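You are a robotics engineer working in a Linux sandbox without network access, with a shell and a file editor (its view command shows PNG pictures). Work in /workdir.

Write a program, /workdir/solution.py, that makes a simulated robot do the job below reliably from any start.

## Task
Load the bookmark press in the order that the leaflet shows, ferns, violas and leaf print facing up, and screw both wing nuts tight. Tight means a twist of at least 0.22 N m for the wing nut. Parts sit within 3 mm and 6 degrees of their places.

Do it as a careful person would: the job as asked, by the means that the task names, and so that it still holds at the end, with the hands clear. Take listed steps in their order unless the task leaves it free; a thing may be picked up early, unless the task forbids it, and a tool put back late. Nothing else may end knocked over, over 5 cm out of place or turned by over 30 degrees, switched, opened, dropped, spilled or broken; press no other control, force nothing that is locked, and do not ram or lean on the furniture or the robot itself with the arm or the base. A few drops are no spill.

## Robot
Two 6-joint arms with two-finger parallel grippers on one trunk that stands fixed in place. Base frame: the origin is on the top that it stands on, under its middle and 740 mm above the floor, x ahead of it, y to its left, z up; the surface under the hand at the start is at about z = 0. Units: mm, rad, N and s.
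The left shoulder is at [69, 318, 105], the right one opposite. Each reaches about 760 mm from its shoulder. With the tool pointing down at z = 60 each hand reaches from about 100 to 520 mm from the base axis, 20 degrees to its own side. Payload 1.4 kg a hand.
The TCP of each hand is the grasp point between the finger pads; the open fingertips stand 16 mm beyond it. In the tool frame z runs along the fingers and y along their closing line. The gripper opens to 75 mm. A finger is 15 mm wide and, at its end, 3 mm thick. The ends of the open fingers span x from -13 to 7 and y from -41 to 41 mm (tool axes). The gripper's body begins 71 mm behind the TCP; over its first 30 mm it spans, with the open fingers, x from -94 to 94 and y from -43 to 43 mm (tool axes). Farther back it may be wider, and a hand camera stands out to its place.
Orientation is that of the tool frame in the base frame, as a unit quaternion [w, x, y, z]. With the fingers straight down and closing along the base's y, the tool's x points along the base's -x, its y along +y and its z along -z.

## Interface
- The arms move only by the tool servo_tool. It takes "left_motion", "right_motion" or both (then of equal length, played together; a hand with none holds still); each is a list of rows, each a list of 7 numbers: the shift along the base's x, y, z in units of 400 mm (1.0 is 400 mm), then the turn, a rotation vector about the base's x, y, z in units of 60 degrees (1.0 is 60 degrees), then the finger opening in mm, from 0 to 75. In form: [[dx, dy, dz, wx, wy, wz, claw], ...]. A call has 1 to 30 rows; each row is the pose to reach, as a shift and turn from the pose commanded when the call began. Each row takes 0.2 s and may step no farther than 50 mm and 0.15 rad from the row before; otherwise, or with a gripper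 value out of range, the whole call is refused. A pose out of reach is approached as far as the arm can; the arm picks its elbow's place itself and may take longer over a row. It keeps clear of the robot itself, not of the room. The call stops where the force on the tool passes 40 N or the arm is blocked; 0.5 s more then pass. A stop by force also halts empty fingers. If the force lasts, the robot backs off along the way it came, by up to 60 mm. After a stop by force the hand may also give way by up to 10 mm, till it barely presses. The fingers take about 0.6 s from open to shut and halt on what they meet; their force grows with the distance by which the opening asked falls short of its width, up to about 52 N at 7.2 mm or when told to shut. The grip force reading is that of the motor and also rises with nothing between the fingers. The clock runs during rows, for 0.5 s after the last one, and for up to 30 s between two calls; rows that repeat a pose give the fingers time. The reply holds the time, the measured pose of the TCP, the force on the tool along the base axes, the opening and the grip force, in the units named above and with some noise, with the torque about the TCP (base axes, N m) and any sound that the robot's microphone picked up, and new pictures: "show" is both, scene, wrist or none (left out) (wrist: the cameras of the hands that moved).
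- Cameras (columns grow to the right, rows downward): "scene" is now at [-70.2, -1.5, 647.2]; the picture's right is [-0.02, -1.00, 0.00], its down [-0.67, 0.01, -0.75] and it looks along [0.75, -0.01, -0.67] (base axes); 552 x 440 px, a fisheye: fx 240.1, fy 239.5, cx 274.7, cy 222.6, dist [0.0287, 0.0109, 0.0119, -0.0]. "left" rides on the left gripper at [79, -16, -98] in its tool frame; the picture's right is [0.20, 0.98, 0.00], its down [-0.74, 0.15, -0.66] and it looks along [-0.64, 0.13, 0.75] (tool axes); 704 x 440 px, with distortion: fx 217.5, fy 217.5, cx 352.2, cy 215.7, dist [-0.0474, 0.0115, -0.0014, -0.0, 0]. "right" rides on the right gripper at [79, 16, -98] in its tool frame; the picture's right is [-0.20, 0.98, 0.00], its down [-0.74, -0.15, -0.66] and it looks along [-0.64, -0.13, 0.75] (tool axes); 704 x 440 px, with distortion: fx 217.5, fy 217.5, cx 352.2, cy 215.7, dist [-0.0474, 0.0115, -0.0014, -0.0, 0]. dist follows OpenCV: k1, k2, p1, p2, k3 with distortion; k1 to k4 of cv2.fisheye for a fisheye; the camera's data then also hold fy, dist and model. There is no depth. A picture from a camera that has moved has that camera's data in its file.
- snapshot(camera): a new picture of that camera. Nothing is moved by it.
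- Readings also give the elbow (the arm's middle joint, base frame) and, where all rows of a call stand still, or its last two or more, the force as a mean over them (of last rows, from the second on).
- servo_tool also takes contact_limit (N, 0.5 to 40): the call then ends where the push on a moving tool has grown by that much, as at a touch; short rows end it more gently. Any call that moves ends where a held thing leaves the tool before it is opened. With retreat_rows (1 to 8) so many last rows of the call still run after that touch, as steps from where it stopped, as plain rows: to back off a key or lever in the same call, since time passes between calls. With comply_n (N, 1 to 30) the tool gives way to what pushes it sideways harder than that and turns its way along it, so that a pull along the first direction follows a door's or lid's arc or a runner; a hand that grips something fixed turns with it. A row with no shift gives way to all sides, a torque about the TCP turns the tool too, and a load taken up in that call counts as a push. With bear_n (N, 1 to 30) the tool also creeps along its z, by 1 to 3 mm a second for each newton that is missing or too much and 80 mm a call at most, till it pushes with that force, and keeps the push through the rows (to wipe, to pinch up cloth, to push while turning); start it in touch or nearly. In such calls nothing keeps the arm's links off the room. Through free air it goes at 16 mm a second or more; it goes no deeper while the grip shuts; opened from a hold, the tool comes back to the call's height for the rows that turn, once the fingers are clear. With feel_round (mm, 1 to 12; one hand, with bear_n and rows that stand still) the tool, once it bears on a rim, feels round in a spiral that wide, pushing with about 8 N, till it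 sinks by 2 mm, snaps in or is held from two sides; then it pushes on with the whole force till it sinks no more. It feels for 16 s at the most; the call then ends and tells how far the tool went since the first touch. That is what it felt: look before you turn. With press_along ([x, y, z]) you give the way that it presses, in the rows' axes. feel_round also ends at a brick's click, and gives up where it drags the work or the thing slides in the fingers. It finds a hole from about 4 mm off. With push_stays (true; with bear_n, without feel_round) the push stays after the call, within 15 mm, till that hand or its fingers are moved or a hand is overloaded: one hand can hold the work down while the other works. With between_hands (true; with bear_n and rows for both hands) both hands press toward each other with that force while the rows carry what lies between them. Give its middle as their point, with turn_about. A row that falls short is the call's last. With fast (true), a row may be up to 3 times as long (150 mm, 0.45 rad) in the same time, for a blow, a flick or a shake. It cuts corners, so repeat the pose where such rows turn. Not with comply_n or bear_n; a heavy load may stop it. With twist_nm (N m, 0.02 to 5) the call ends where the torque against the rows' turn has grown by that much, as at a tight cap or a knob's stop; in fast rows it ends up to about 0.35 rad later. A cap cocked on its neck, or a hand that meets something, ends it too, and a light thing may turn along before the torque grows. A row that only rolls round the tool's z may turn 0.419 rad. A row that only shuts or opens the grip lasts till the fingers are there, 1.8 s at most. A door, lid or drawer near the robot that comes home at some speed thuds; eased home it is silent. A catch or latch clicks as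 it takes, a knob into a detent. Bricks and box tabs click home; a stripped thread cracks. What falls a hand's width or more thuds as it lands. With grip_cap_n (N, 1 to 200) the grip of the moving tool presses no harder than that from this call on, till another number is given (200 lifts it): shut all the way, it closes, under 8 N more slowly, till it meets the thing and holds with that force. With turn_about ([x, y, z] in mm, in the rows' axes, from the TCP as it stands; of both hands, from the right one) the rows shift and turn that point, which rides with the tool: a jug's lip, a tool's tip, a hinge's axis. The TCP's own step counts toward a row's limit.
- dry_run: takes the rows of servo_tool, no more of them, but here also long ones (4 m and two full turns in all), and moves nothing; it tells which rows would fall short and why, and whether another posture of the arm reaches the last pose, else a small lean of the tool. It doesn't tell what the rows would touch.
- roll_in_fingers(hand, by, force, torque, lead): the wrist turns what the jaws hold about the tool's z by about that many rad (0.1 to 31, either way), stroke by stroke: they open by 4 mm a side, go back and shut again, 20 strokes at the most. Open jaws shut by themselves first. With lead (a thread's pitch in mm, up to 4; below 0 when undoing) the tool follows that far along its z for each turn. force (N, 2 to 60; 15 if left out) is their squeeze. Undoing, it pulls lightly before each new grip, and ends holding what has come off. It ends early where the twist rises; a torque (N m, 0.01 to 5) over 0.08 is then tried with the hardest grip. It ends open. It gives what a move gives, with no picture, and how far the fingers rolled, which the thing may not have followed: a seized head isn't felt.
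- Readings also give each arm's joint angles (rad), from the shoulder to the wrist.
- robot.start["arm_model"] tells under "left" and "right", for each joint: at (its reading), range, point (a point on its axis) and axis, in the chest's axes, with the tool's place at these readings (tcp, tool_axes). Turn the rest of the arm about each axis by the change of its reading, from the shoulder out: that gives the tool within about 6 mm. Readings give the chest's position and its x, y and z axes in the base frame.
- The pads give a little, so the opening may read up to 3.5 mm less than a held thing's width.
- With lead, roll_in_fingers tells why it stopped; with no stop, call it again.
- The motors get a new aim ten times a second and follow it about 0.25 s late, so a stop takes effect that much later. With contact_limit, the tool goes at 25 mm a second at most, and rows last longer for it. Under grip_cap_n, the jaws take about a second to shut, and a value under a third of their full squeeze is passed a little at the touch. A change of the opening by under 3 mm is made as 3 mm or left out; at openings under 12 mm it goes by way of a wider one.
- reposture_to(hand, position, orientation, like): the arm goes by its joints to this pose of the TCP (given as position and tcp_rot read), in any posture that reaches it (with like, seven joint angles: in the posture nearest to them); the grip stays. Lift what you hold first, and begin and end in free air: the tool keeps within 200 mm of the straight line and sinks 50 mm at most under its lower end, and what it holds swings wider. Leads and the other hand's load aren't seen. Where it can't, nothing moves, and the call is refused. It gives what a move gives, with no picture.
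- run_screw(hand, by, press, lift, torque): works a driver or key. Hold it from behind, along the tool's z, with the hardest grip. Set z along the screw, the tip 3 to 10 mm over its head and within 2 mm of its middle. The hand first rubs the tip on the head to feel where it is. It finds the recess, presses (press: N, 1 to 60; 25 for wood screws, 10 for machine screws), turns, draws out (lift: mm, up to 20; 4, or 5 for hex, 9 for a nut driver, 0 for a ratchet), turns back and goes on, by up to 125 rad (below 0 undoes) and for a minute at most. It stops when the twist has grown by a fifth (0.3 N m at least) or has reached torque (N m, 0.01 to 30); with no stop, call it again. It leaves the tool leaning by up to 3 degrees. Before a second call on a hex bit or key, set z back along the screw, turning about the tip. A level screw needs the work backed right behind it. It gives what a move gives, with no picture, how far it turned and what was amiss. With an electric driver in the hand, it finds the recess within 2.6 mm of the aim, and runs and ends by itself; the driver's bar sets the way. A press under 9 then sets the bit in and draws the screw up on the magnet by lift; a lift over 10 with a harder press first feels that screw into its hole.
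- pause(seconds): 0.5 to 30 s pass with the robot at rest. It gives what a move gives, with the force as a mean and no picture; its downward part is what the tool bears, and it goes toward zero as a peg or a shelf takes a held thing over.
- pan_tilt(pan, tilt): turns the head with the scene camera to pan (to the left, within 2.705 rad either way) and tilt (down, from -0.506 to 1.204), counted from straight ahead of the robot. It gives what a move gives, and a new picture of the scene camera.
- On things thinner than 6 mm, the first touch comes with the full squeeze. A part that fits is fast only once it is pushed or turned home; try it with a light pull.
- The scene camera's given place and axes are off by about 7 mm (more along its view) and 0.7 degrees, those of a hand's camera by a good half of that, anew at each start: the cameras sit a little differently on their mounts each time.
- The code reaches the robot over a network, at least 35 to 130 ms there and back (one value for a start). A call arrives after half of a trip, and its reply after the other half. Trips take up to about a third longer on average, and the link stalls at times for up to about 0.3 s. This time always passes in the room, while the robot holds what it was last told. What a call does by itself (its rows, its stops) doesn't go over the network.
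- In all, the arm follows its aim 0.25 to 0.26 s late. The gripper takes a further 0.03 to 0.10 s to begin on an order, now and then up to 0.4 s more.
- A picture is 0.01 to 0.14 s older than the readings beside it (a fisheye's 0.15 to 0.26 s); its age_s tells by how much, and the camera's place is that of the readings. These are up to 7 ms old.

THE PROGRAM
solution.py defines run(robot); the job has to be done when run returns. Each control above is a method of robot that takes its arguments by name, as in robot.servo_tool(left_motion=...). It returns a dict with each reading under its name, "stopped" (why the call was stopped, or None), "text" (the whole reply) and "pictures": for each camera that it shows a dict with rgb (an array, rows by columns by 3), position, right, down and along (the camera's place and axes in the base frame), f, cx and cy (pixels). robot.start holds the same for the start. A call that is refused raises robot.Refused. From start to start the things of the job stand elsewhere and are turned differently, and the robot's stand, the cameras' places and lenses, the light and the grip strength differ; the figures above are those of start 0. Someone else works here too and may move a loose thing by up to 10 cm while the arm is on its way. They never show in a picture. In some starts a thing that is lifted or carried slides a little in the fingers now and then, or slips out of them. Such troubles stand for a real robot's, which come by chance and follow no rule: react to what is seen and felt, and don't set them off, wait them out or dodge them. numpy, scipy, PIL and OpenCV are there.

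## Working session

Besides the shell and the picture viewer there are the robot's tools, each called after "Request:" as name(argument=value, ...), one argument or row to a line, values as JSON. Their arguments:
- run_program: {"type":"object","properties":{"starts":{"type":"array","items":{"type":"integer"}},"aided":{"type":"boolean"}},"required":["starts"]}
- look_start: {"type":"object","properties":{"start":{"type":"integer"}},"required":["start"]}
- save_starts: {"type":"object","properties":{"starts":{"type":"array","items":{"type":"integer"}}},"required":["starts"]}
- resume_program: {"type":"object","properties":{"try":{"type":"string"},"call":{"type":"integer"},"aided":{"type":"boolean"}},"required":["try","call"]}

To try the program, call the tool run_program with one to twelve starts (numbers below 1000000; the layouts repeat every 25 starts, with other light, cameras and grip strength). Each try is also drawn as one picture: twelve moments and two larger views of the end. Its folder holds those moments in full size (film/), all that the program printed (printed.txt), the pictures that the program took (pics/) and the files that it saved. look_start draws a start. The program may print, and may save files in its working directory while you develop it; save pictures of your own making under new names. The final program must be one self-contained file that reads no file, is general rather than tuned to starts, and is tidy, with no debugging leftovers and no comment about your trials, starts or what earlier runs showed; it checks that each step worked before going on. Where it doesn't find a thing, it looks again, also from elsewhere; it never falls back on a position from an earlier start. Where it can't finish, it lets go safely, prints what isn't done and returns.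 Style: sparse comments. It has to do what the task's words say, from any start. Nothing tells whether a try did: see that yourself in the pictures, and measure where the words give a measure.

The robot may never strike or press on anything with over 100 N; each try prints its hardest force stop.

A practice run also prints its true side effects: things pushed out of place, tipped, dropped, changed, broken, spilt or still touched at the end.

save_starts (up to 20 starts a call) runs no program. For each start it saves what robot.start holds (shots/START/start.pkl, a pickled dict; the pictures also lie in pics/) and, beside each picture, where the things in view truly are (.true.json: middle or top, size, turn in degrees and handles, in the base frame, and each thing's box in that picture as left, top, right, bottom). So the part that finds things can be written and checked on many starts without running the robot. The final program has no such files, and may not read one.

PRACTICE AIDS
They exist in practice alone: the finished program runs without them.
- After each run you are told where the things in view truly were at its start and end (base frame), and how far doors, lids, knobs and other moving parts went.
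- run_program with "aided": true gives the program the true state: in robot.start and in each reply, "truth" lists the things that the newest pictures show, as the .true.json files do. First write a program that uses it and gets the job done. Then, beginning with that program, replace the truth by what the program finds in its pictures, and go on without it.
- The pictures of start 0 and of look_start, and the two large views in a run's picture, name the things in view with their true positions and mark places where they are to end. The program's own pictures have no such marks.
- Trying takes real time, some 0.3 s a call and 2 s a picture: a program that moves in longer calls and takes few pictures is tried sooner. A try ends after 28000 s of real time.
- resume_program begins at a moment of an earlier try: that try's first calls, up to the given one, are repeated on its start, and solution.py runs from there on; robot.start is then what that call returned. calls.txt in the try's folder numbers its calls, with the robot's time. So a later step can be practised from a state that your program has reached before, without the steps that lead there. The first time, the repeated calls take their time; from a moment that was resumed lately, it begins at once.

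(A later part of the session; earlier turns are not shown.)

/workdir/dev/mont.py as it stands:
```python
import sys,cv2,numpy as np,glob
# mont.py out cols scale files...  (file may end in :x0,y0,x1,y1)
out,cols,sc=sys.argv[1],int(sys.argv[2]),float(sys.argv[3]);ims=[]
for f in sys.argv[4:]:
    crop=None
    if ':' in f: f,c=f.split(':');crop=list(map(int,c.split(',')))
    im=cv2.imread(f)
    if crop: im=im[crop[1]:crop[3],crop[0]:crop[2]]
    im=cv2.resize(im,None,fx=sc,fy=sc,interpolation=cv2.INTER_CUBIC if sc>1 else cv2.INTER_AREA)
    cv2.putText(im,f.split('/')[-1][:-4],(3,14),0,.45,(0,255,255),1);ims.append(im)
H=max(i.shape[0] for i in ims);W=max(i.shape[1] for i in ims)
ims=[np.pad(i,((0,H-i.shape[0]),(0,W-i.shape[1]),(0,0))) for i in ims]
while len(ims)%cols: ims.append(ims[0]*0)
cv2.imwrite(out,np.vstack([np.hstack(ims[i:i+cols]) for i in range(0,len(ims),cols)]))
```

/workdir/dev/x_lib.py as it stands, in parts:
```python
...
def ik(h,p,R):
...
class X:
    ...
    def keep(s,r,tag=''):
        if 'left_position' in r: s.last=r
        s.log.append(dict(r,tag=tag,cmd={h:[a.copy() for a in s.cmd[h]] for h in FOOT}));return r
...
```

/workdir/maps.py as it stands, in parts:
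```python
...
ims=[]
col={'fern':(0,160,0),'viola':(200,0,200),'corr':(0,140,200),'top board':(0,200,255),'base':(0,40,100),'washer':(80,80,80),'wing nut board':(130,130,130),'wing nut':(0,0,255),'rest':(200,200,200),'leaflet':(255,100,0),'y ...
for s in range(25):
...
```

```bash
cd /workdir; P=runs/006_start26/pics; ls $P | grep png | head -8 | tr '\n' ' '; ls $P | grep png | tail -3; cat > dev/grid.py <<'E'
import sys,cv2,numpy as np
# grid.py out scale gamma file:x0,y0,x1,y1 ...
out,sc,gam=sys.argv[1],float(sys.argv[2]),float(sys.argv[3]);ims=[]
for f in sys.argv[4:]:
    f,c=f.split(':');x0,y0,x1,y1=map(int,c.split(','))
    im=cv2.imread(f)[y0:y1,x0:x1];im=(255*(im/255.)**gam).astype(np.uint8)
    im=cv2.resize(im,None,fx=sc,fy=sc,interpolation=cv2.INTER_CUBIC)
    st=20 if sc<6 else 5
    for x in range(-(-x0//st)*st,x1,st):
        u=int((x-x0+.5)*sc);cv2.putText(im,str(x),(u-10,12),0,.38,(255,255,0),1)
        for y in range(-(-y0//st)*st,y1,st): cv2.circle(im,(u,int((y-y0+.5)*sc)),1,(255,255,0),-1)
    for y in range(-(-y0//st)*st,y1,st): cv2.putText(im,str(y),(0,int((y-y0+.5)*sc)+4),0,.38,(255,255,0),1)
    ims.append(im)
cv2.imwrite(out,np.vstack(ims) if ims[0].shape[1]>ims[0].shape[0]*1.2 else np.hstack(ims))
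E
python3 dev/grid.py a.png 3 .6 $P/001_left.png:130,155,540,400 $P/005_left.png:130,155,540,400
```

```text
000_left.png 000_right.png 000_scene.png 001_left.png 002_left.png 003_left.png 004_left.png 006_left.png 078_left.png
081_right.png
084_right.png[ WARN:0@0.032] global loadsave.cpp:275 findDecoder imread_('runs/006_start26/pics/005_left.png'): can't open/read file: check file path/integrity
Traceback (most recent call last):
  File "/workdir/dev/grid.py", line 6, in <module>
    im=cv2.imread(f)[y0:y1,x0:x1];im=(255*(im/255.)**gam).astype(np.uint8)
       ~~~~~~~~~~~~~^^^^^^^^^^^^^
TypeError: 'NoneType' object is not subscriptable
```

View /workdir/a.png

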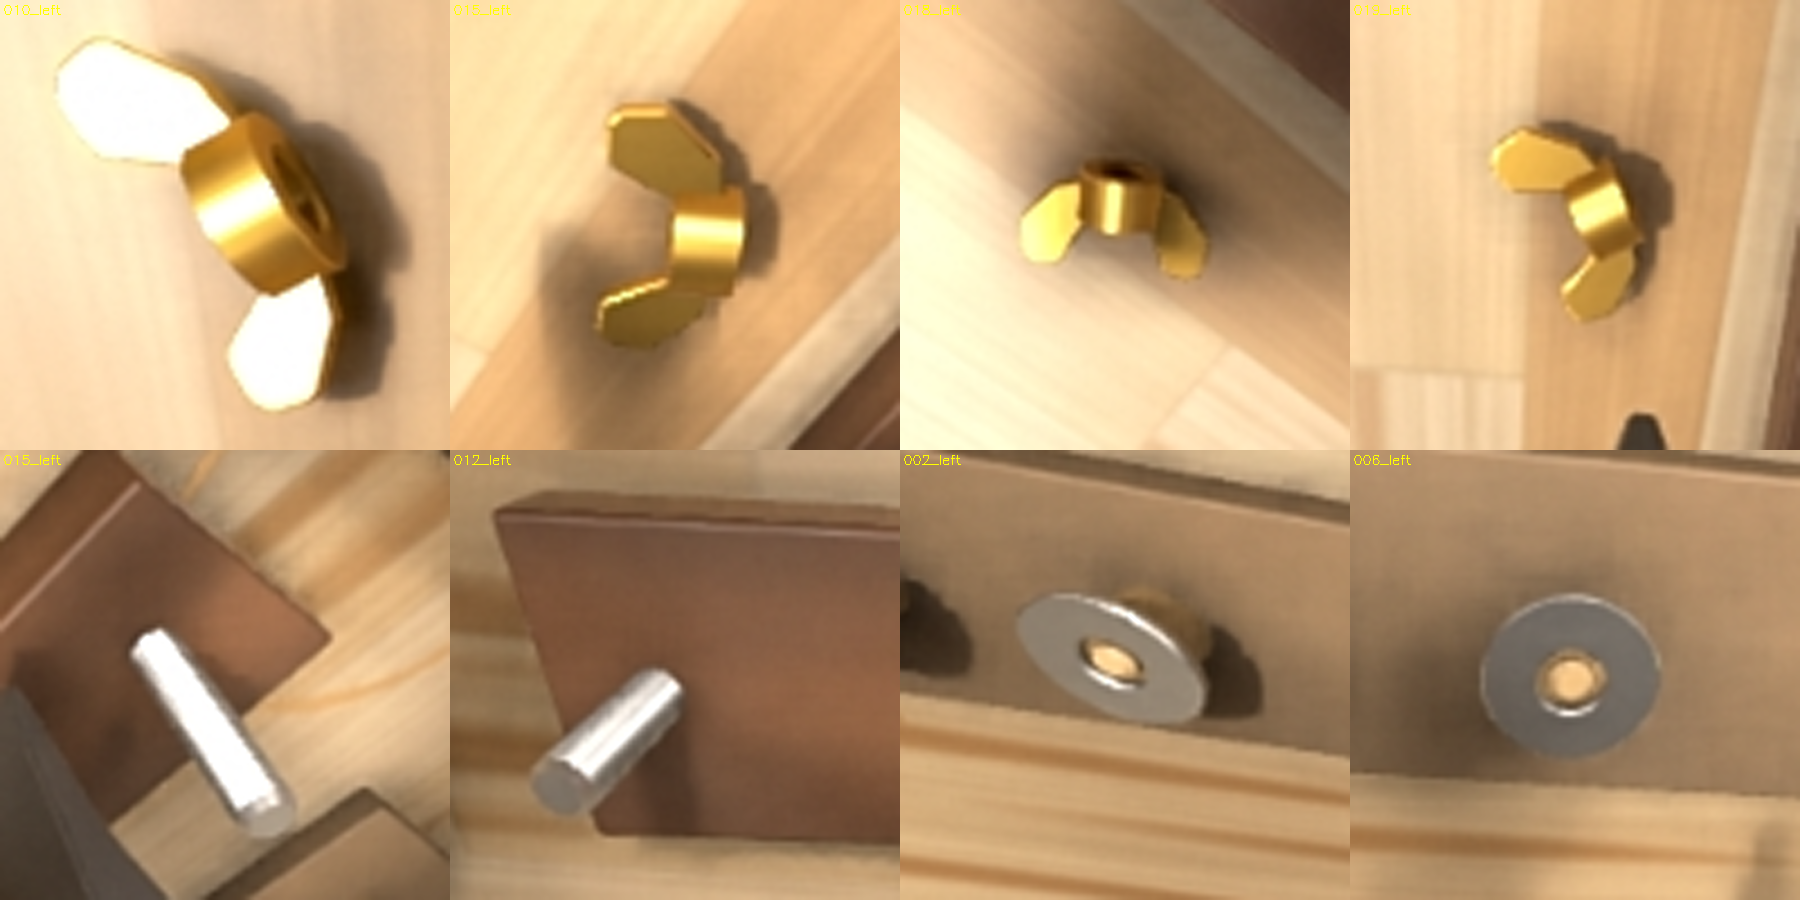

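```bash
cd /workdir; P=runs/006_start26/pics; python3 dev/grid.py a.png 3 .6 $P/001_left.png:130,155,540,390 $P/006_left.png:130,155,540,390; python3 dev/mont.py b.png 2 3.5 $P/081_right.png:270,170,470,360 $P/084_right.png:270,170,470,360
```

```text
(no output)
```

View /workdir/a.png

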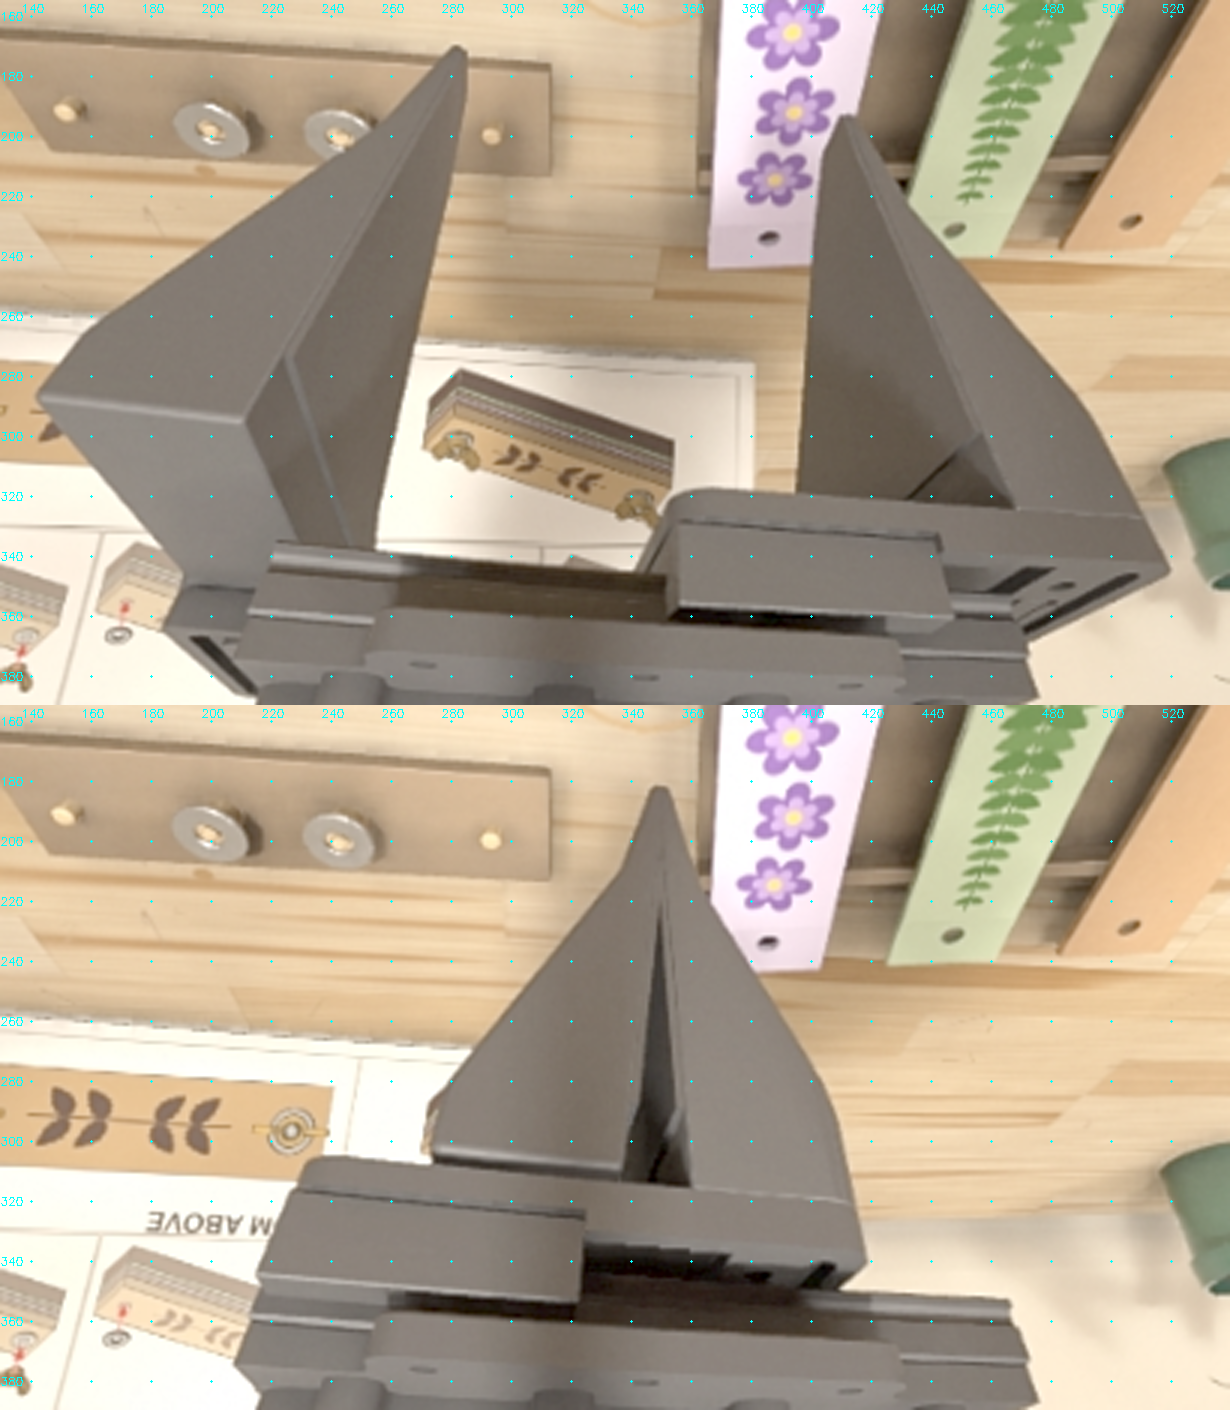

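View /workdir/b.png

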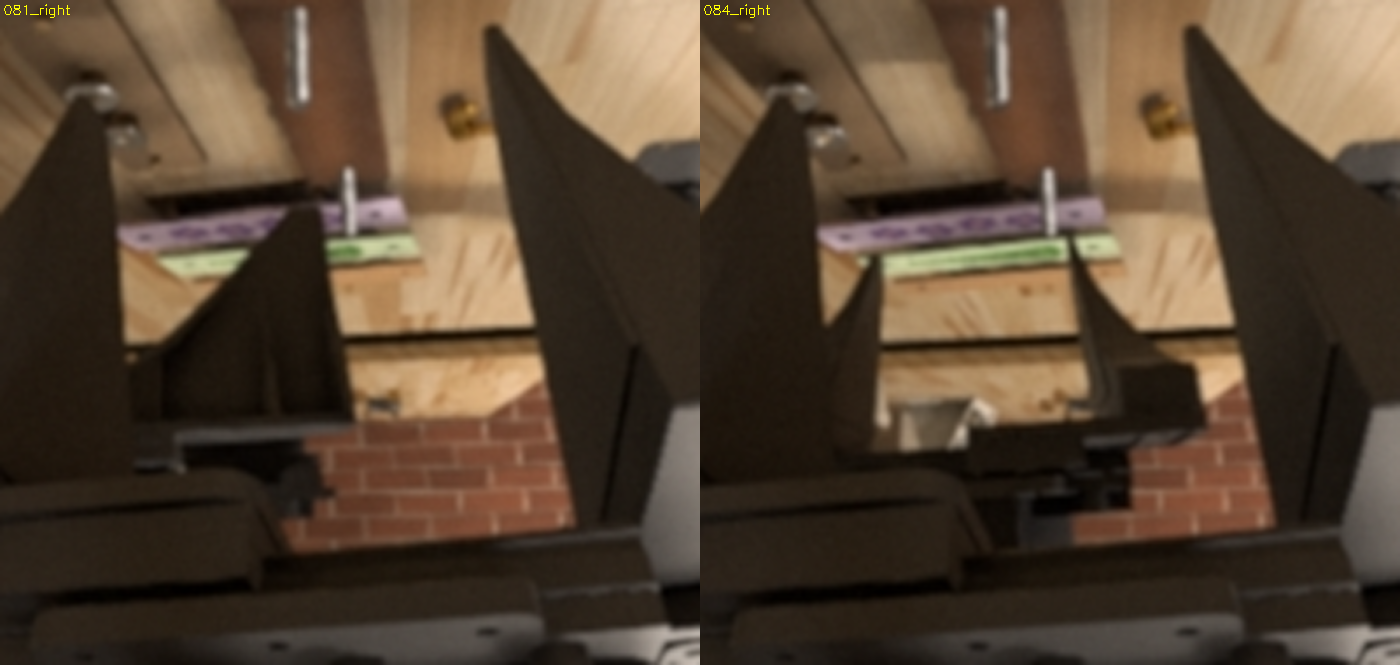

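```bash
cd /workdir; cat > dev/v0.py <<'E'
import numpy as np, pickle, cv2
from scipy.spatial.transform import Rotation as Rot
from scipy.optimize import least_squares
np.set_printoptions(precision=2,suppress=True,linewidth=170)
def R_of(q): return Rot.from_quat([q[1],q[2],q[3],q[0]]).as_matrix()
def pose(p=(0,0,0),R=np.eye(3)):
    T=np.eye(4);T[:3,:3]=R;T[:3,3]=p;return T
def app(T,P): return P@T[:3,:3].T+T[:3,3]
inv=np.linalg.inv
def exp6(x): return pose(x[:3],Rot.from_rotvec(x[3:]).as_matrix())
def log6(T): return np.r_[T[:3,3],Rot.from_matrix(T[:3,:3]).as_rotvec()]
def campose(p):
    u,_,v=np.linalg.svd(np.c_[p['right'],p['down'],p['along']]);return pose(p['position'],u@v)
def toolpose(r,h): return pose(r[h+'_position'],R_of(r[h+'_tcp_rot']))
def proj(p,X):
    z=np.maximum(X[...,2],1);x=X[...,0]/z;y=X[...,1]/z;k=p['dist'];r2=np.minimum(x*x+y*y,6);s=1+k[0]*r2+k[1]*r2*r2
    return np.stack([p['cx']+p['f']*(x*s+2*k[2]*x*y+k[3]*(r2+2*x*x)),p['cy']+p['fy']*(y*s+k[2]*(r2+2*y*y)+2*k[3]*x*y)],-1)
def ray(p,uv):
    K=np.array([[p['f'],0,p['cx']],[0,p['fy'],p['cy']],[0,0,1]]);u=cv2.undistortPoints(np.array(uv,float).reshape(-1,1,2),K,np.array(p['dist']))[:,0]
    return np.c_[u,np.ones(len(u))]
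E
cat > dev/t1.py <<'E'
from v0 import *
L=pickle.load(open('runs/006_start26/log.pkl','rb'))
r=L[1];p=r['pictures']['left'];M=inv(toolpose(r,'left'))@campose(p);print(M)
for n,s,a,b in [('tipA',-1,(283.5,170),(349.5,181.5)),('outA',-1,(142,287),(274,302)),('inA',-1,(211,295),(337,308)),('tipB',1,(410,193),(349.5,181.5)),('outB',1,(519,345),(418,340)),('outB2',1,(510,327),(413,321)),('kinkB',1,(492,291),(404,283)),('inB',1,(468,324),(360,315)),('slideB',1,(356,318),(233,306)),('sl2',1,(352,359),(216,345))]:
    f=lambda x:np.r_[proj(p,app(inv(M),x+[0,s*37.5,0]))-a,proj(p,app(inv(M),x))-b]
    o=least_squares(f,np.zeros(3));print(n,o.x,o.fun)
for s,pts in((-1,[(283.5,170),(285.5,176),(285,184),(278,222),(268,268),(254,338),(226,272),(262,208)]),(1,[(410,193),(404,205),(401,240),(396,318),(456,298),(430,240)])):
    d=ray(p,pts)@M[:3,:3].T;print(s,M[:3,3]+d*((s*37.5-M[1,3])/d[:,1])[:,None])
for s in (26,51,76):
  L=pickle.load(open(f'runs/006_start{s}/log.pkl','rb'))
  A=np.array([log6(inv(toolpose(r,'left'))@campose(r['pictures']['left'])) for r in L if 'left' in r.get('pictures',{}) and 'time' in r]);A[:,3:]*=57.3
  print(A.mean(0),A.std(0),A[0])
E
PYTHONPATH=dev python3 dev/t1.py
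```

```text
Traceback (most recent call last):
  File "/workdir/dev/t1.py", line 1, in <module>
    from v0 import *
  File "/workdir/dev/v0.py", line 1, in <module>
    import numpy as np, pickle, cv2
ModuleNotFoundError: No module named 'cv2'
```

```bash
cd /workdir; echo $PYTHONPATH; python3 dev/t1.py
```

```text
[[  0.2   -0.74  -0.64  78.9 ]
 [  0.98   0.15   0.13 -16.17]
 [ -0.    -0.65   0.76 -98.81]
 [  0.     0.     0.     1.  ]]
tipA [12.77 -3.91  8.95] [-0.  0.  0. -0.]
outA [ 12.92 -26.72 -66.78] [ 0.02 -0.13 -0.02  0.14]
inA [ 13.31  -7.42 -66.87] [ 0.03 -0.27 -0.03  0.29]
tipB [12.07 -3.81  9.69] [ 0.07 -0.38 -0.06  0.36]
outB [ 11.25  18.98 -73.76] [-0.02  0.31  0.02 -0.28]
outB2 [ 12.02  18.21 -68.11] [-0.03  0.48  0.03 -0.44]
kinkB [ 13.21  17.11 -54.62] [-0.06  0.59  0.06 -0.55]
inB [ 13.78  -0.19 -68.63] [ 0.02 -0.24 -0.02  0.22]
slideB [ 11.14 -38.38 -68.46] [-0.01  0.13  0.01 -0.12]
sl2 [  8.93 -39.2  -79.04] [ 0.11 -1.77 -0.15  1.63]
-1 [[ 23.01 -37.5   -7.74]
 [ 17.13 -37.5   -3.45]
 [ 12.93 -37.5   -4.42]
 [ -0.09 -37.5  -19.28]
 [-11.56 -37.5  -38.81]
 [-28.1  -37.5  -63.93]
 [ 28.54 -37.5  -68.08]
 [ 25.8  -37.5  -39.62]]
1 [[  6.75  37.5   17.84]
 [ -3.99  37.5   18.56]
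 [-19.18  37.5   -0.23]
 [-47.02  37.5  -40.26]
 [ 12.37  37.5  -58.45]
 [  9.47  37.5  -26.19]]
[ 78.88 -15.97 -98.97 -34.26 -27.97  74.74] [0.16 0.2  0.15 0.05 0.09 0.06] [ 79.14 -15.84 -99.18 -34.32 -27.92  74.79]
[ 78.94 -16.02 -98.94 -34.3  -27.99  74.77] [0.17 0.21 0.15 0.06 0.07 0.04] [ 78.93 -16.34 -98.78 -34.33 -27.98  74.8 ]
[ 78.88 -15.95 -99.02 -34.31 -28.    74.73] [0.18 0.16 0.14 0.06 0.06 0.05] [ 78.93 -15.84 -98.98 -34.32 -28.02  74.76]
```

```bash
cd /workdir; cat > dev/v1.py <<'E'
from v0 import *
G=dict(hx=80.,hr=5.,bh=14.,sr=4.,top=58.,wx=100.,wy=25.,wr=12.,nb=6.)
def line(a,b,out,step=5):
    a,b=np.array(a,float),np.array(b,float);n=max(2,int(round(np.linalg.norm(b-a)/step/2)*2));t=(np.arange(n)+.5)[:,None]/n
    return np.c_[a+(b-a)*t,np.tile((b-a)/np.linalg.norm(b-a),(n,1)),np.tile(out,(n,1))]
def circle(c,r,n=16,s=1):
    a=np.arange(n)*2*np.pi/n;d=np.c_[np.cos(a),np.sin(a),0*a]
    return np.c_[c+r*d,np.c_[-d[:,1],d[:,0],0*a],s*d]
def rect(a,b,z):
    return np.vstack([line((-a,s*b,z),(a,s*b,z),(0,s,0),5*a/100) for s in(1,-1)]+[line((s*a,-b,z),(s*a,b,z),(s,0,0),4*b/25) for s in(1,-1)])
def model(name,eye,G=G):
    if name=='bookmark press base':
        E=[rect(G['wx'],G['wy'],G['bh'])]
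        for s in(1,-1):
            c=np.array([s*G['hx'],0,0]);d=eye-c;d[2]=0;d/=np.linalg.norm(d);t=np.array([-d[1],d[0],0])
            for k in(1,-1):
                l=line((0,0,16),(0,0,56),k*t,4);l[:,:3]+=c+k*t*G['sr'];E.append(l)
            E.append(circle(c+[0,0,G['top']],G['sr'],12))
        return np.vstack(E)
    if name=='wing nut board':
        return np.vstack([rect(95,25,G['nb'])]+[circle(np.array([s*22,0,20]),G['wr'],20) for s in(1,-1)])
    return np.vstack([rect(G['wx'],G['wy'],20)]+[circle(np.array([s*G['hx'],0,20]),G['hr'],16,-1) for s in(1,-1)])
def mask():
    m=np.ones((440,704),np.uint8)
    for P in([(283,160),(294,175),(262,335),(345,335),(352,308),(388,308),(396,200),(412,182),(500,285),(530,348),(480,440),(180,440),(132,287)],): cv2.fillPoly(m,[np.array(P)],0)
    m[:3]=0;m[-3:]=0;m[:,:3]=0;m[:,-3:]=0
    return m
def samp(img,uv):
    sh=uv.shape[:-1];uv=uv.reshape(sh[0],-1,2).astype(np.float32)
    return cv2.remap(img,uv[...,0],uv[...,1],cv2.INTER_LINEAR,borderMode=cv2.BORDER_REPLICATE).reshape(sh+img.shape[2:])
def image_edges(p,T,E):
    X=app(T,E[:,:3]);u=proj(p,X);t=proj(p,X+.1*E[:,3:6]@T[:3,:3].T)-u;t/=np.linalg.norm(t,axis=1)[:,None]+1e-9
    n=np.c_[-t[:,1],t[:,0]];o=proj(p,X+.1*E[:,6:9]@T[:3,:3].T)-u;n*=np.where((n*o).sum(1)<0,-1,1)[:,None]
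    return X,u,n
def search(img,u,n,W):
    d=np.arange(-W-1,W+1.01,.5);t=np.c_[-n[:,1],n[:,0]]
    pr=sum(samp(img,u[:,None]+d[None,:,None]*n[:,None]+k*t[:,None]) for k in(-.8,0,.8))/3
    g=np.linalg.norm(pr[:,2:]-pr[:,:-2],axis=2);lev=(pr[:,2:]+pr[:,:-2]).mean(2)/2;d=d[1:-1]
    pk=(g[:,1:-1]>=g[:,2:])&(g[:,1:-1]>g[:,:-2]);s=(g/(lev+30))[:,1:-1]
    sc=np.where(pk,np.minimum(s,.25)*np.exp(-.5*(d[1:-1]/(W*.6))**2),0);k=sc.argmax(1);i=np.arange(len(u))
    a,b,c=g[i,k],g[i,k+1],g[i,k+2];off=d[k+1]+.25*(a-c)/np.minimum(a-2*b+c,-1e-6)
    return off,np.where(sc[i,k]>0,s[i,k],0)
E
cat > dev/t2.py <<'E'
from v1 import *
import sys
s=sys.argv[1]
L=pickle.load(open(f'runs/006_start{s}/log.pkl','rb'))
objs=[t for t in L[0]['truth'] if t['name'] in('bookmark press base','wing nut board','fern blotter','viola blotter','corrugated spacer')]
OP=np.array([[*t['centre'][:2],np.radians(t['yaw'])] for t in objs]);OT=lambda o:pose([o[0],o[1],0],Rot.from_euler('z',o[2]).as_matrix())
M=mask();fr=[]
def scene(C,OP=OP,G=G):
    out=[]
    for t,o in zip(objs,OP):
        T=OT(o);E=model(t['name'],app(inv(T),C[:3,3]),G);out.append(np.c_[app(T,E[:,:3]),E[:,3:6]@T[:3,:3].T,E[:,6:]@T[:3,:3].T])
    return np.vstack(out)
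def vis(X,u): return (X[:,2]>30)&(np.hypot(X[:,0],X[:,1])<2.2*X[:,2])&(u[:,0]>0)&(u[:,0]<703)&(u[:,1]>0)&(u[:,1]<439)&(samp(M,u[None])[0]>0)
def fit(p,img,C,Ws,OP=OP,G=G):
    for W in Ws:
        E=scene(C,OP,G);X,u,n=image_edges(p,inv(C),E);ok=np.flatnonzero(vis(X,u));off,st=search(img,u[ok],n[ok],W);k=st>.04;ok=ok[k];tg=u[ok]+off[k,None]*n[ok]
        f=lambda x:((proj(p,app(inv(C@exp6(x)),E[ok,:3]))-tg)*n[ok]).sum(1)
        o=least_squares(f,np.zeros(6),loss='cauchy',f_scale=W/4,x_scale=[1,1,1,.005,.005,.005],max_nfev=6);C=C@exp6(o.x)
    return C,ok,tg,n[ok],(abs(o.fun)<.6).mean()
if __name__=='__main__':
  for r in L[6:]:
    if 'left' not in r.get('pictures',{}): continue
    p=r['pictures']['left'];img=cv2.GaussianBlur(p['rgb'].astype(np.float32),(0,0),.6);C0=campose(p)
    g=cv2.GaussianBlur(np.log(img+30),(0,0),1.2);gx=cv2.Sobel(g,5,1,0)/8;gy=cv2.Sobel(g,5,0,1)/8
    Z=np.dstack([(gx*gx-gy*gy).sum(2),2*(gx*gy).sum(2)]);Z/=(np.linalg.norm(Z,axis=2)+.002)[...,None];Z*=M[...,None];Z=cv2.GaussianBlur(Z,(0,0),2)
    E=scene(C0);cand=[];tcp=np.array(r['left_position'])
    rng=np.random.default_rng(0)
    def sc(x):
        D=pose(tcp)@exp6(x)@pose(-tcp);X,u,n=image_edges(p,inv(D@C0),E);ok=vis(X,u);z=samp(Z,u[None,ok])[0];n=n[ok]
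        return (z[:,0]*(n[:,0]**2-n[:,1]**2)+z[:,1]*2*n[:,0]*n[:,1]).sum(),D@C0
    prev=[log6(pose(-tcp)@f['C']@inv(f['C0'])@pose(tcp)) for f in fr[-1:]]
    pop=np.r_[rng.normal(size=(500,6))*[6,6,6,.05,.05,.05],np.array(prev).reshape(-1,6)]
    for it in range(4):
        v=np.array([sc(x)[0] for x in pop]);el=pop[np.argsort(-v)[:12]];pop=np.r_[el,np.repeat(el,14,0)+rng.normal(size=(168,6))*np.array([3,3,3,.02,.02,.02])*.7**it]
    best=max((fit(p,img,sc(x)[1],[7,5,3,2,2]) for x in el[:3]),key=lambda b:b[4]*len(b[1]))
    fr.append(dict(r={k:v for k,v in r.items() if k!='truth'},C=best[0],C0=C0,q=best[4]))
    e=log6(pose(-tcp)@best[0]@inv(C0)@pose(tcp));e[3:]*=57.3
    print(r['tag'],len(best[1]),round(best[4],2),e)
  pickle.dump(fr,open(f'dev/fr{s}.pkl','wb'))
E
time python3 dev/t2.py 26 | awk 'NR<14||NR>36'; (python3 dev/t2.py 51 >/dev/null & python3 dev/t2.py 76 > /dev/null; wait)
```

```text
rand 454 0.72 [11.03 -1.84  1.51  3.3  -0.13 -4.41]
rand 384 0.68 [11.15 -0.66 -7.84  2.66 -2.27 -4.46]
rand 491 0.72 [10.57 -2.23 -0.01  3.5  -1.58 -3.98]
rand 542 0.68 [ 4.92  8.29 -7.27  2.92 -2.74 -4.38]
rand 324 0.85 [ 1.81  5.46 -4.9   3.63 -0.97 -3.97]
rand 549 0.63 [ 6.29  7.65 -9.05  2.9  -2.39 -4.46]
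rand 718 0.72 [ 8.87  3.98 -4.85  2.73 -2.32 -4.45]
rand 496 0.74 [ 5.61  6.91  0.1   3.5  -1.22 -4.52]
rand 448 0.79 [13.7  -1.32  1.99  3.09 -1.55 -4.38]
rand 544 0.74 [ 2.91  4.22 -9.94  2.83 -2.21 -4.71]
rand 295 0.67 [10.23 -5.87 -3.78  2.66 -3.37 -3.83]
rand 339 0.71 [ 8.56 -4.78 -3.28  3.25 -3.79 -3.1 ]
rand 495 0.73 [ 8.78 -1.69 -2.56  1.43 -2.62 -5.51]
local 326 0.76 [ 9.83 -7.37 -3.81  2.23 -3.12 -4.12]
local 332 0.73 [ 9.45 -8.68 -3.57  2.25 -2.71 -4.36]
local 327 0.75 [ 9.51 -7.39 -3.66  2.27 -3.2  -4.24]
local 307 0.76 [ 9.87 -7.48 -4.7   2.   -3.41 -4.31]
local 315 0.75 [ 8.65 -8.74 -4.09  2.13 -3.39 -4.37]
local 342 0.71 [ 8.78 -7.02 -4.04  2.06 -3.14 -4.59]
local 330 0.72 [ 9.35 -7.19 -3.58  2.17 -3.34 -4.05]
local 335 0.77 [10.12 -7.76 -3.65  2.04 -3.21 -4.14]
local 314 0.72 [ 8.5  -8.24 -4.27  2.13 -3.37 -4.35]
local 344 0.76 [ 9.03 -8.46 -4.12  2.25 -3.38 -4.19]
local 318 0.74 [ 8.56 -8.24 -3.99  2.19 -3.35 -4.33]
local 305 0.71 [ 8.56 -8.13 -3.51  2.24 -3.34 -4.38]
local 321 0.7 [ 9.08 -8.08 -3.89  2.14 -3.36 -4.17]
localrot 369 0.7 [ 9.48 -7.75 -3.08  2.47 -3.07 -4.44]
localrot 323 0.75 [ 9.72 -7.47 -3.4   2.28 -3.17 -4.15]
localrot 317 0.7 [ 8.66 -8.27 -3.84  2.16 -3.35 -4.18]
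localrot 316 0.74 [ 8.47 -8.48 -4.19  2.13 -3.43 -4.43]
real	0m25.333s
user	0m25.169s
sys	0m0.180s
```

```bash
cd /workdir; cat > dev/t3.py <<'E'
from t2 import *
from scipy.sparse import lil_matrix
fr=[f for f in pickle.load(open(f'dev/fr{s}.pkl','rb')) if f['q']>.55]
keys=['hx','hr','bh','sr','top','wy','wr','nb'];G=dict(G);K=np.zeros(5);OP=OP.copy()
def intr(p,K): q=dict(p);q['f']=p['f']+K[0];q['fy']=p['fy']+K[0];q['cx']=p['cx']+K[1];q['cy']=p['cy']+K[2];q['dist']=np.array(p['dist'])+[K[3],K[4],0,0,0];return q
for rnd in range(3):
    H=None;blocks=[];res=[]
    g0=np.r_[[G[k] for k in keys],K,OP[1:].ravel()];st=np.r_[[.01]*len(keys),.01,.01,.01,1e-4,1e-4,np.tile([.01,.01,1e-4],len(OP)-1)]
    un=lambda g:(dict(G,**dict(zip(keys,g))),g[len(keys):len(keys)+5],np.r_[OP[:1],g[len(keys)+5:].reshape(-1,3)])
    S=np.zeros((len(g0),len(g0)));b=np.zeros(len(g0))
    for f in fr:
        p=f['r']['pictures']['left'];img=cv2.GaussianBlur(p['rgb'].astype(np.float32),(0,0),.6)
        C,ok,tg,n,q=fit(intr(p,K),img,f['C'],[3,2],OP,G);f['C']=C
        def F(x,g):
            G_,K_,O_=un(g);return ((proj(intr(p,K_),app(inv(C@exp6(x)),scene(C,O_,G_)[ok,:3]))-tg)*n).sum(1)
        r=F(np.zeros(6),g0);res.append(r);w=1/(1+(r/.5)**2)
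        A=np.stack([(F(np.eye(6)[i]*1e-4,g0)-r)/1e-4 for i in range(6)],1);B=np.stack([(F(np.zeros(6),g0+np.eye(len(g0))[i]*st[i])-r)/st[i] for i in range(len(g0))],1)
        AA=inv(A.T@(w[:,None]*A));AB=A.T@(w[:,None]*B);S+=B.T@(w[:,None]*B)-AB.T@AA@AB;b+=B.T@(w*r)-AB.T@AA@(A.T@(w*r))
    G,K,OP=un(g0-1.3*np.linalg.solve(S+1e-6*np.eye(len(S)),b));print({k:round(float(G[k]),2) for k in keys},K*[1,1,1,100,100],np.median(abs(np.concatenate(res))))
for f in fr:
    p=f['r']['pictures']['left'];img=cv2.GaussianBlur(p['rgb'].astype(np.float32),(0,0),.6);f['C']=fit(intr(p,K),img,f['C'],[3,2],OP,G)[0]
pickle.dump(fr,open(f'dev/fb{s}.pkl','wb'));print(len(fr))
E
sed -i "s/n=max(2,int(round(np.linalg.norm(b-a)\/step\/2)\*2))/n=max(2,int(round(np.linalg.norm(b-a)\/step\/2+.01)*2))/" dev/v1.py
python3 dev/t3.py 26 & python3 dev/t3.py 51 > /tmp/o51; wait; cat /tmp/o51; python3 dev/t3.py 76
```

```text
{'hx': 80.82, 'hr': 4.59, 'bh': 15.52, 'sr': 3.79, 'top': 57.5, 'wy': 24.93, 'wr': 11.84, 'nb': 7.2} [ 1.05 -0.08  0.56  0.07  0.01] 0.3282529174488602
{'hx': 81.53, 'hr': 4.52, 'bh': 16.83, 'sr': 3.66, 'top': 57.31, 'wy': 24.9, 'wr': 11.9, 'nb': 7.72} [ 1.79 -0.3   0.89  0.09  0.02] 0.24078796461804153
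{'hx': 81.84, 'hr': 4.57, 'bh': 17.35, 'sr': 3.62, 'top': 57.32, 'wy': 24.91, 'wr': 11.98, 'nb': 7.9} [ 1.97 -0.48  0.93  0.13  0.01] 0.18748832423532946
52
{'hx': 80.83, 'hr': 4.6, 'bh': 15.64, 'sr': 3.75, 'top': 57.5, 'wy': 24.91, 'wr': 11.86, 'nb': 7.3} [0.91 0.06 0.33 0.03 0.  ] 0.32823259318813724
{'hx': 81.53, 'hr': 4.53, 'bh': 16.85, 'sr': 3.61, 'top': 57.29, 'wy': 24.88, 'wr': 11.89, 'nb': 7.87} [ 1.57 -0.18  0.6   0.09 -0.01] 0.2289724772929786
{'hx': 81.87, 'hr': 4.62, 'bh': 17.37, 'sr': 3.55, 'top': 57.34, 'wy': 24.9, 'wr': 11.94, 'nb': 7.99} [ 1.58 -0.39  0.55  0.12 -0.01] 0.17540858676248205
51
{'hx': 80.78, 'hr': 4.57, 'bh': 15.5, 'sr': 3.76, 'top': 57.55, 'wy': 24.96, 'wr': 11.86, 'nb': 7.12} [ 0.86 -0.23  0.04  0.04 -0.01] 0.3437968621412695
{'hx': 81.44, 'hr': 4.49, 'bh': 16.78, 'sr': 3.59, 'top': 57.63, 'wy': 24.94, 'wr': 11.94, 'nb': 7.78} [ 1.62 -0.43  0.39  0.13 -0.01] 0.2691228488154586
{'hx': 81.77, 'hr': 4.51, 'bh': 17.39, 'sr': 3.53, 'top': 57.79, 'wy': 24.94, 'wr': 12.03, 'nb': 8.0} [ 1.78 -0.56  0.52  0.16 -0.01] 0.21441179910434077
52
```

```bash
cd /workdir; sed -i "s/^G=dict.*/G=dict(hx=82.,hr=4.7,bh=18.,sr=3.7,top=58.,wx=100.,wy=25.,wr=12.,nb=8.)/" dev/v1.py; sed -i 's/for rnd in range(3)/for rnd in range(5)/; s/dev\/fr{s}/dev\/fb{s}/' dev/t3.py
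python3 dev/t3.py 26 | tail -2 & python3 dev/t3.py 51 > /tmp/o51; wait; tail -2 /tmp/o51; python3 dev/t3.py 76 | tail -2
cat > dev/t4.py <<'E'
from v0 import *
def Rv(v): return Rot.from_rotvec(v).as_matrix()
def fk(q,foot=(60,300,105)):
    X,Y,Z=np.eye(3);R=Rv(Z*q[0]);p=np.array(foot,float);fr=[(p,Z)]
    p=p+R@(20*X);fr.append((p,R@Y));R=R@Rv(Y*q[1]);p=p+R@(264*Z);fr.append((p,R@Y))
    R=R@Rv(Y*q[2]);p=p+R@Rv(-.24*Y)@(252.25*Z);fr.append((p,R@Y));R=R@Rv(Y*q[3]);p=p+R@(74*Z);fr.append((p,R@X))
    R=R@Rv(X*(q[4]-np.pi/2));fr.append((p,R@Z));R=R@Rv(Z*q[5])
    return pose(p+R@[44,0,166.3],R),fr
def qof(r):
    a=r['left_joint angles'];return np.array([-a[0],a[1],a[3],a[4],np.pi-a[5],-a[6]])
def grav(q):
    T,fr=fk(q);ms=[(1.3,(fr[1][0]+fr[2][0])/2,1),(1.,(fr[2][0]+fr[3][0])/2,2),(.45,(fr[3][0]+fr[4][0])/2,3),(.4,fr[4][0],4),(.7,app(T,np.array([-40,0,-90.])),5)]
    return np.array([sum(m*np.cross(c-p,[0,0,-9.8e-3])@a for m,c,k in ms if k>=j) for j,(p,a) in enumerate(fr)])
for s in(26,51,76):
    fr=pickle.load(open(f'dev/fb{s}.pkl','rb'));Q=np.array([qof(f['r']) for f in fr])
    if s==26: print(log6(inv(fk(Q[3])[0])@toolpose(fr[3]['r'],'left'))*[1,1,1,57,57,57])
    Gv=np.array([grav(q) for q in Q]);Dr=np.sign(np.diff(Q,axis=0,prepend=Q[:1]))
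    M0=np.mean([inv(toolpose(f['r'],'left'))@f['C0'] for f in fr],0);M0=exp6(log6(M0))
    for name in('offsets+mount','+flex','+play','+sign','+base'):
        def F(x):
            out=[]
            for f,q,g,d in zip(fr,Q,Gv,Dr):
                dq=x[:6].copy()
                if name!='offsets+mount': dq+=x[12:18]*g
                if name in('+play','+sign','+base'): dq+=x[18:24]*d
                if name in('+sign','+base'): dq+=x[24:30]*np.tanh(g/.05)
                T=fk(q+dq)[0]
                if name=='+base': T=exp6(x[30:36])@T
                e=log6(inv(T)@f['C']@inv(M0@exp6(x[6:12])));out.append(e*[1,1,1,150,150,150])
            return np.r_[np.ravel(out),x[:6]*3,x[6:9]/10,x[9:12]*100,x[12:30]*3,x[30:33]/3,x[33:]*100]
        o=least_squares(F,np.zeros(36),loss='soft_l1');e=o.fun[:6*len(fr)].reshape(-1,6);x=o.x
        print(s,name,'rms',np.sqrt((e**2).mean(0))*[1,1,1,.38,.38,.38])
        if name in('+play','+base'):print('    off',x[:6]*57.3,'mount',x[6:12]*[1,1,1,57,57,57],'flex',x[12:18]*57.3,'\n    play',x[18:24]*57.3,'sign',x[24:30]*57.3,x[30:]*[1,1,1,57,57,57])
print(Gv.mean(0),Gv.std(0))
E
python3 dev/t4.py
```

```text
{'hx': 82.11, 'hr': 4.59, 'bh': 17.49, 'sr': 3.76, 'top': 56.72, 'wy': 24.94, 'wr': 12.05, 'nb': 8.0} [ 0.83 -0.52 -0.24  0.13 -0.  ] 0.16660121319755486
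52
{'hx': 82.12, 'hr': 4.66, 'bh': 17.53, 'sr': 3.79, 'top': 56.69, 'wy': 24.92, 'wr': 11.99, 'nb': 8.01} [ 0.51 -0.36 -0.38  0.1  -0.01] 0.14601863852660285
51
{'hx': 82.04, 'hr': 4.55, 'bh': 17.57, 'sr': 3.72, 'top': 57.22, 'wy': 24.96, 'wr': 12.13, 'nb': 8.09} [ 0.37 -0.54 -0.66  0.13 -0.01] 0.18358243197042606
52
[-0.16 -0.08 -0.11  0.01 -0.1  -0.04]
26 offsets+mount rms [1.48 1.68 0.47 0.29 0.71 0.19]
26 +flex rms [1.47 1.67 0.46 0.29 0.71 0.19]
26 +play rms [1.42 1.58 0.45 0.29 0.7  0.17]
    off [-1.99  0.5  -0.23 -0.91 -3.55  2.58] mount [ 1.98  3.83  4.01 -0.02  0.15  0.01] flex [-0.   -0.02  0.09  0.28  0.33 -1.63] 
    play [-0.1   0.01  0.01 -0.04 -0.03 -0.01] sign [0. 0. 0. 0. 0. 0.] [0. 0. 0. 0. 0. 0.]
26 +sign rms [1.38 1.54 0.46 0.28 0.73 0.17]
26 +base rms [0.88 0.62 0.31 0.2  0.54 0.16]
    off [-0.74  0.31 -0.13 -0.26 -3.23  3.62] mount [ 1.86  1.65  6.05 -0.13  0.05 -0.05] flex [ 0.    0.04  0.09  0.45 -0.01 -0.02] 
    play [-0.08  0.01  0.   -0.03 -0.05  0.01] sign [-0.    0.31 -0.13  0.02  0.14  0.11] [ 0.26 -6.31 -0.67 -0.29 -1.22 -0.16]
51 offsets+mount rms [1.36 1.68 0.48 0.26 0.35 0.15]
51 +flex rms [1.33 1.67 0.49 0.24 0.35 0.15]
51 +play rms [1.21 1.59 0.49 0.24 0.34 0.12]
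    off [-2.05  0.27 -1.03 -0.56 -3.55  2.04] mount [-1.52  3.82  0.23  0.17  0.19  0.14] flex [-0.   -0.    0.19  0.11  0.79 -2.08] 
    play [-0.12 -0.    0.01 -0.07 -0.02 -0.04] sign [0. 0. 0. 0. 0. 0.] [0. 0. 0. 0. 0. 0.]
51 +sign rms [1.18 1.56 0.49 0.23 0.35 0.11]
51 +base rms [0.42 0.39 0.27 0.11 0.1  0.11]
    off [-0.81  0.17 -0.17 -0.48 -3.22  3.05] mount [-1.44  2.29  1.36  0.09  0.08  0.08] flex [0.   0.05 0.15 0.47 0.2  0.04] 
    play [-0.09  0.    0.01 -0.03 -0.04 -0.02] sign [-0.    0.17 -0.17  0.02  0.15  0.06] [ 0.29 -6.22  0.31 -0.2  -1.13 -0.17]
76 offsets+mount rms [1.46 1.86 1.72 0.53 0.54 0.22]
76 +flex rms [1.44 1.81 1.71 0.55 0.54 0.22]
76 +play rms [1.32 1.74 1.73 0.55 0.53 0.21]
    off [-2.06  0.38 -1.06 -0.49 -3.55  2.32] mount [-0.64 -1.62  1.61  0.18 -0.03 -0.07] flex [-0.   -0.    0.17  0.3   0.95  0.74] 
    play [-0.13  0.01  0.03 -0.05 -0.02 -0.04] sign [0. 0. 0. 0. 0. 0.] [0. 0. 0. 0. 0. 0.]
76 +sign rms [1.26 1.74 1.72 0.54 0.54 0.21]
76 +base rms [0.86 0.84 1.65 0.52 0.44 0.22]
    off [-0.82  0.17 -0.13 -0.45 -3.28  3.32] mount [-0.66 -2.6   2.52  0.11 -0.15 -0.13] flex [-0.    0.06  0.14  0.55  0.4   0.02] 
    play [-0.09 -0.    0.01 -0.02 -0.04 -0.01] sign [ 0.    0.17 -0.13  0.03  0.11  0.11] [ 0.43 -6.23  0.22 -0.24 -1.11 -0.2 ]
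[ 0.    6.08  5.05  0.02  0.01 -0.  ] [0.   1.5  0.16 0.16 0.08 0.  ]
```

```bash
cd /workdir; df -h . | tail -1; cat > dev/t5.py <<'E'
from x_lib import *
L=pickle.load(open('runs/005_start26/log.pkl','rb'))
def qof(r):
    a=r['left_joint angles'];return np.array([-a[0],a[1],a[3],a[4],np.pi-a[5],-a[6]])
q0=None
for r in L[16:45]:
    qc=ik('left',*r['cmd']['left'])[0];q=qof(r)
    if q0 is None:q0=qc
    print(np.round((qc-q0)*1e3).astype(int),np.round((q-q0)*1e3).astype(int))
for s in (26,51,76):
  L=pickle.load(open(f'runs/006_start{s}/log.pkl','rb'))[6:44]
  QC=np.array([ik('left',*r['cmd']['left'])[0] for r in L]);Q=np.array([qof(r) for r in L]);D=np.sign(np.diff(QC,axis=0));E=(Q-QC)[1:]*1e3
  print(s,'lag',-(E*D).mean(0),'mean',E.mean(0),'res',(E-D*(E*D).mean(0)).std(0))
E
python3 dev/t5.py
```

```text
/dev/vda        252G  2.1G   80G   3% /
[0 0 0 0 0 0] [ -2 -10  12 -15   0  -2]
[ 2  3 -3  1  0  2] [  2  -5   7 -13   0   4]
[ 4  5 -6  1  0  4] [  2  -3   3 -11   0   4]
[  7   8 -10   2   0   7] [ 3  1 -4 -6  0  4]
[  9  10 -13   3   0   9] [ 7  1 -5 -6  0  9]
[ 11  13 -16   3   0  11] [ 7  1 -5 -6  0  9]
[  9  10 -13   3   0   9] [ 7  1 -5 -6  0  9]
[  7   8 -10   2   0   7] [ 7 -1 -5 -4  0  9]
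[ 4  5 -6  1  0  4] [ 3 -1 -4 -6  0  7]
[ 2  3 -3  1  0  2] [ 3 -1 -4 -6  0  7]
[0 0 0 0 0 0] [ 3 -1  2 -6  0  7]
[-2 -3  3 -1  0 -2] [ 0 -3  3 -6  0  5]
[-5 -5  6 -1  0 -5] [-4 -5  9 -6  0  2]
[-7 -8  9 -2  0 -7] [-4 -8 14 -6  0  2]
[0 0 0 0 0 0] [ 2 -5  3 -1  0  2]
[ 2 -3  4 -1  0  2] [-2 -5  3 -3  0  2]
[ 4 -6  7 -1  0  4] [ 2 -5  5 -3  0  2]
[ 6 -9 11 -2  0  6] [ 2 -5  5 -3  0  4]
[  8 -12  15  -3   0   8] [ 2 -5  9 -3  0  4]
[ 10 -15  18  -4   0  10] [ 5 -8 14 -3  0  7]
[  8 -12  15  -3   0   8] [ 5 -6 14 -3  0  7]
[ 6 -9 11 -2  0  6] [ 3 -6 14 -3  0  7]
[ 4 -6  7 -1  0  4] [ 3 -6 14 -3  0  5]
[ 2 -3  4 -1  0  2] [ 3 -6 14 -3  0  5]
[0 0 0 0 0 0] [ 2 -5  5 -3  0  4]
[-2  3 -4  1  0 -2] [-2 -3  3 -3  0  2]
[-4  6 -7  2  0 -4] [-2  2  2 -3  0  2]
[ -6   9 -11   2   0  -6] [-2  4 -4 -3  0  2]
[0 0 0 0 0 0] [ 0  4  0 -3  0  2]
26 lag [1.74 4.12 4.24 2.26 2.81 2.52] mean [ 0.48 -0.28  1.56 -1.44  0.12  1.29] res [4.14 6.51 7.62 5.1  2.52 4.1 ]
51 lag [2.26 3.23 3.38 2.83 3.03 4.46] mean [-0.41 -0.41  1.88 -2.22  0.28 -0.28] res [3.32 4.99 6.06 5.48 3.02 3.62]
76 lag [2.23 2.15 3.62 2.45 2.92 3.36] mean [ 1.24 -0.57  0.83 -0.93  0.28  1.1 ] res [4.39 5.27 5.85 5.75 2.33 4.7 ]
```

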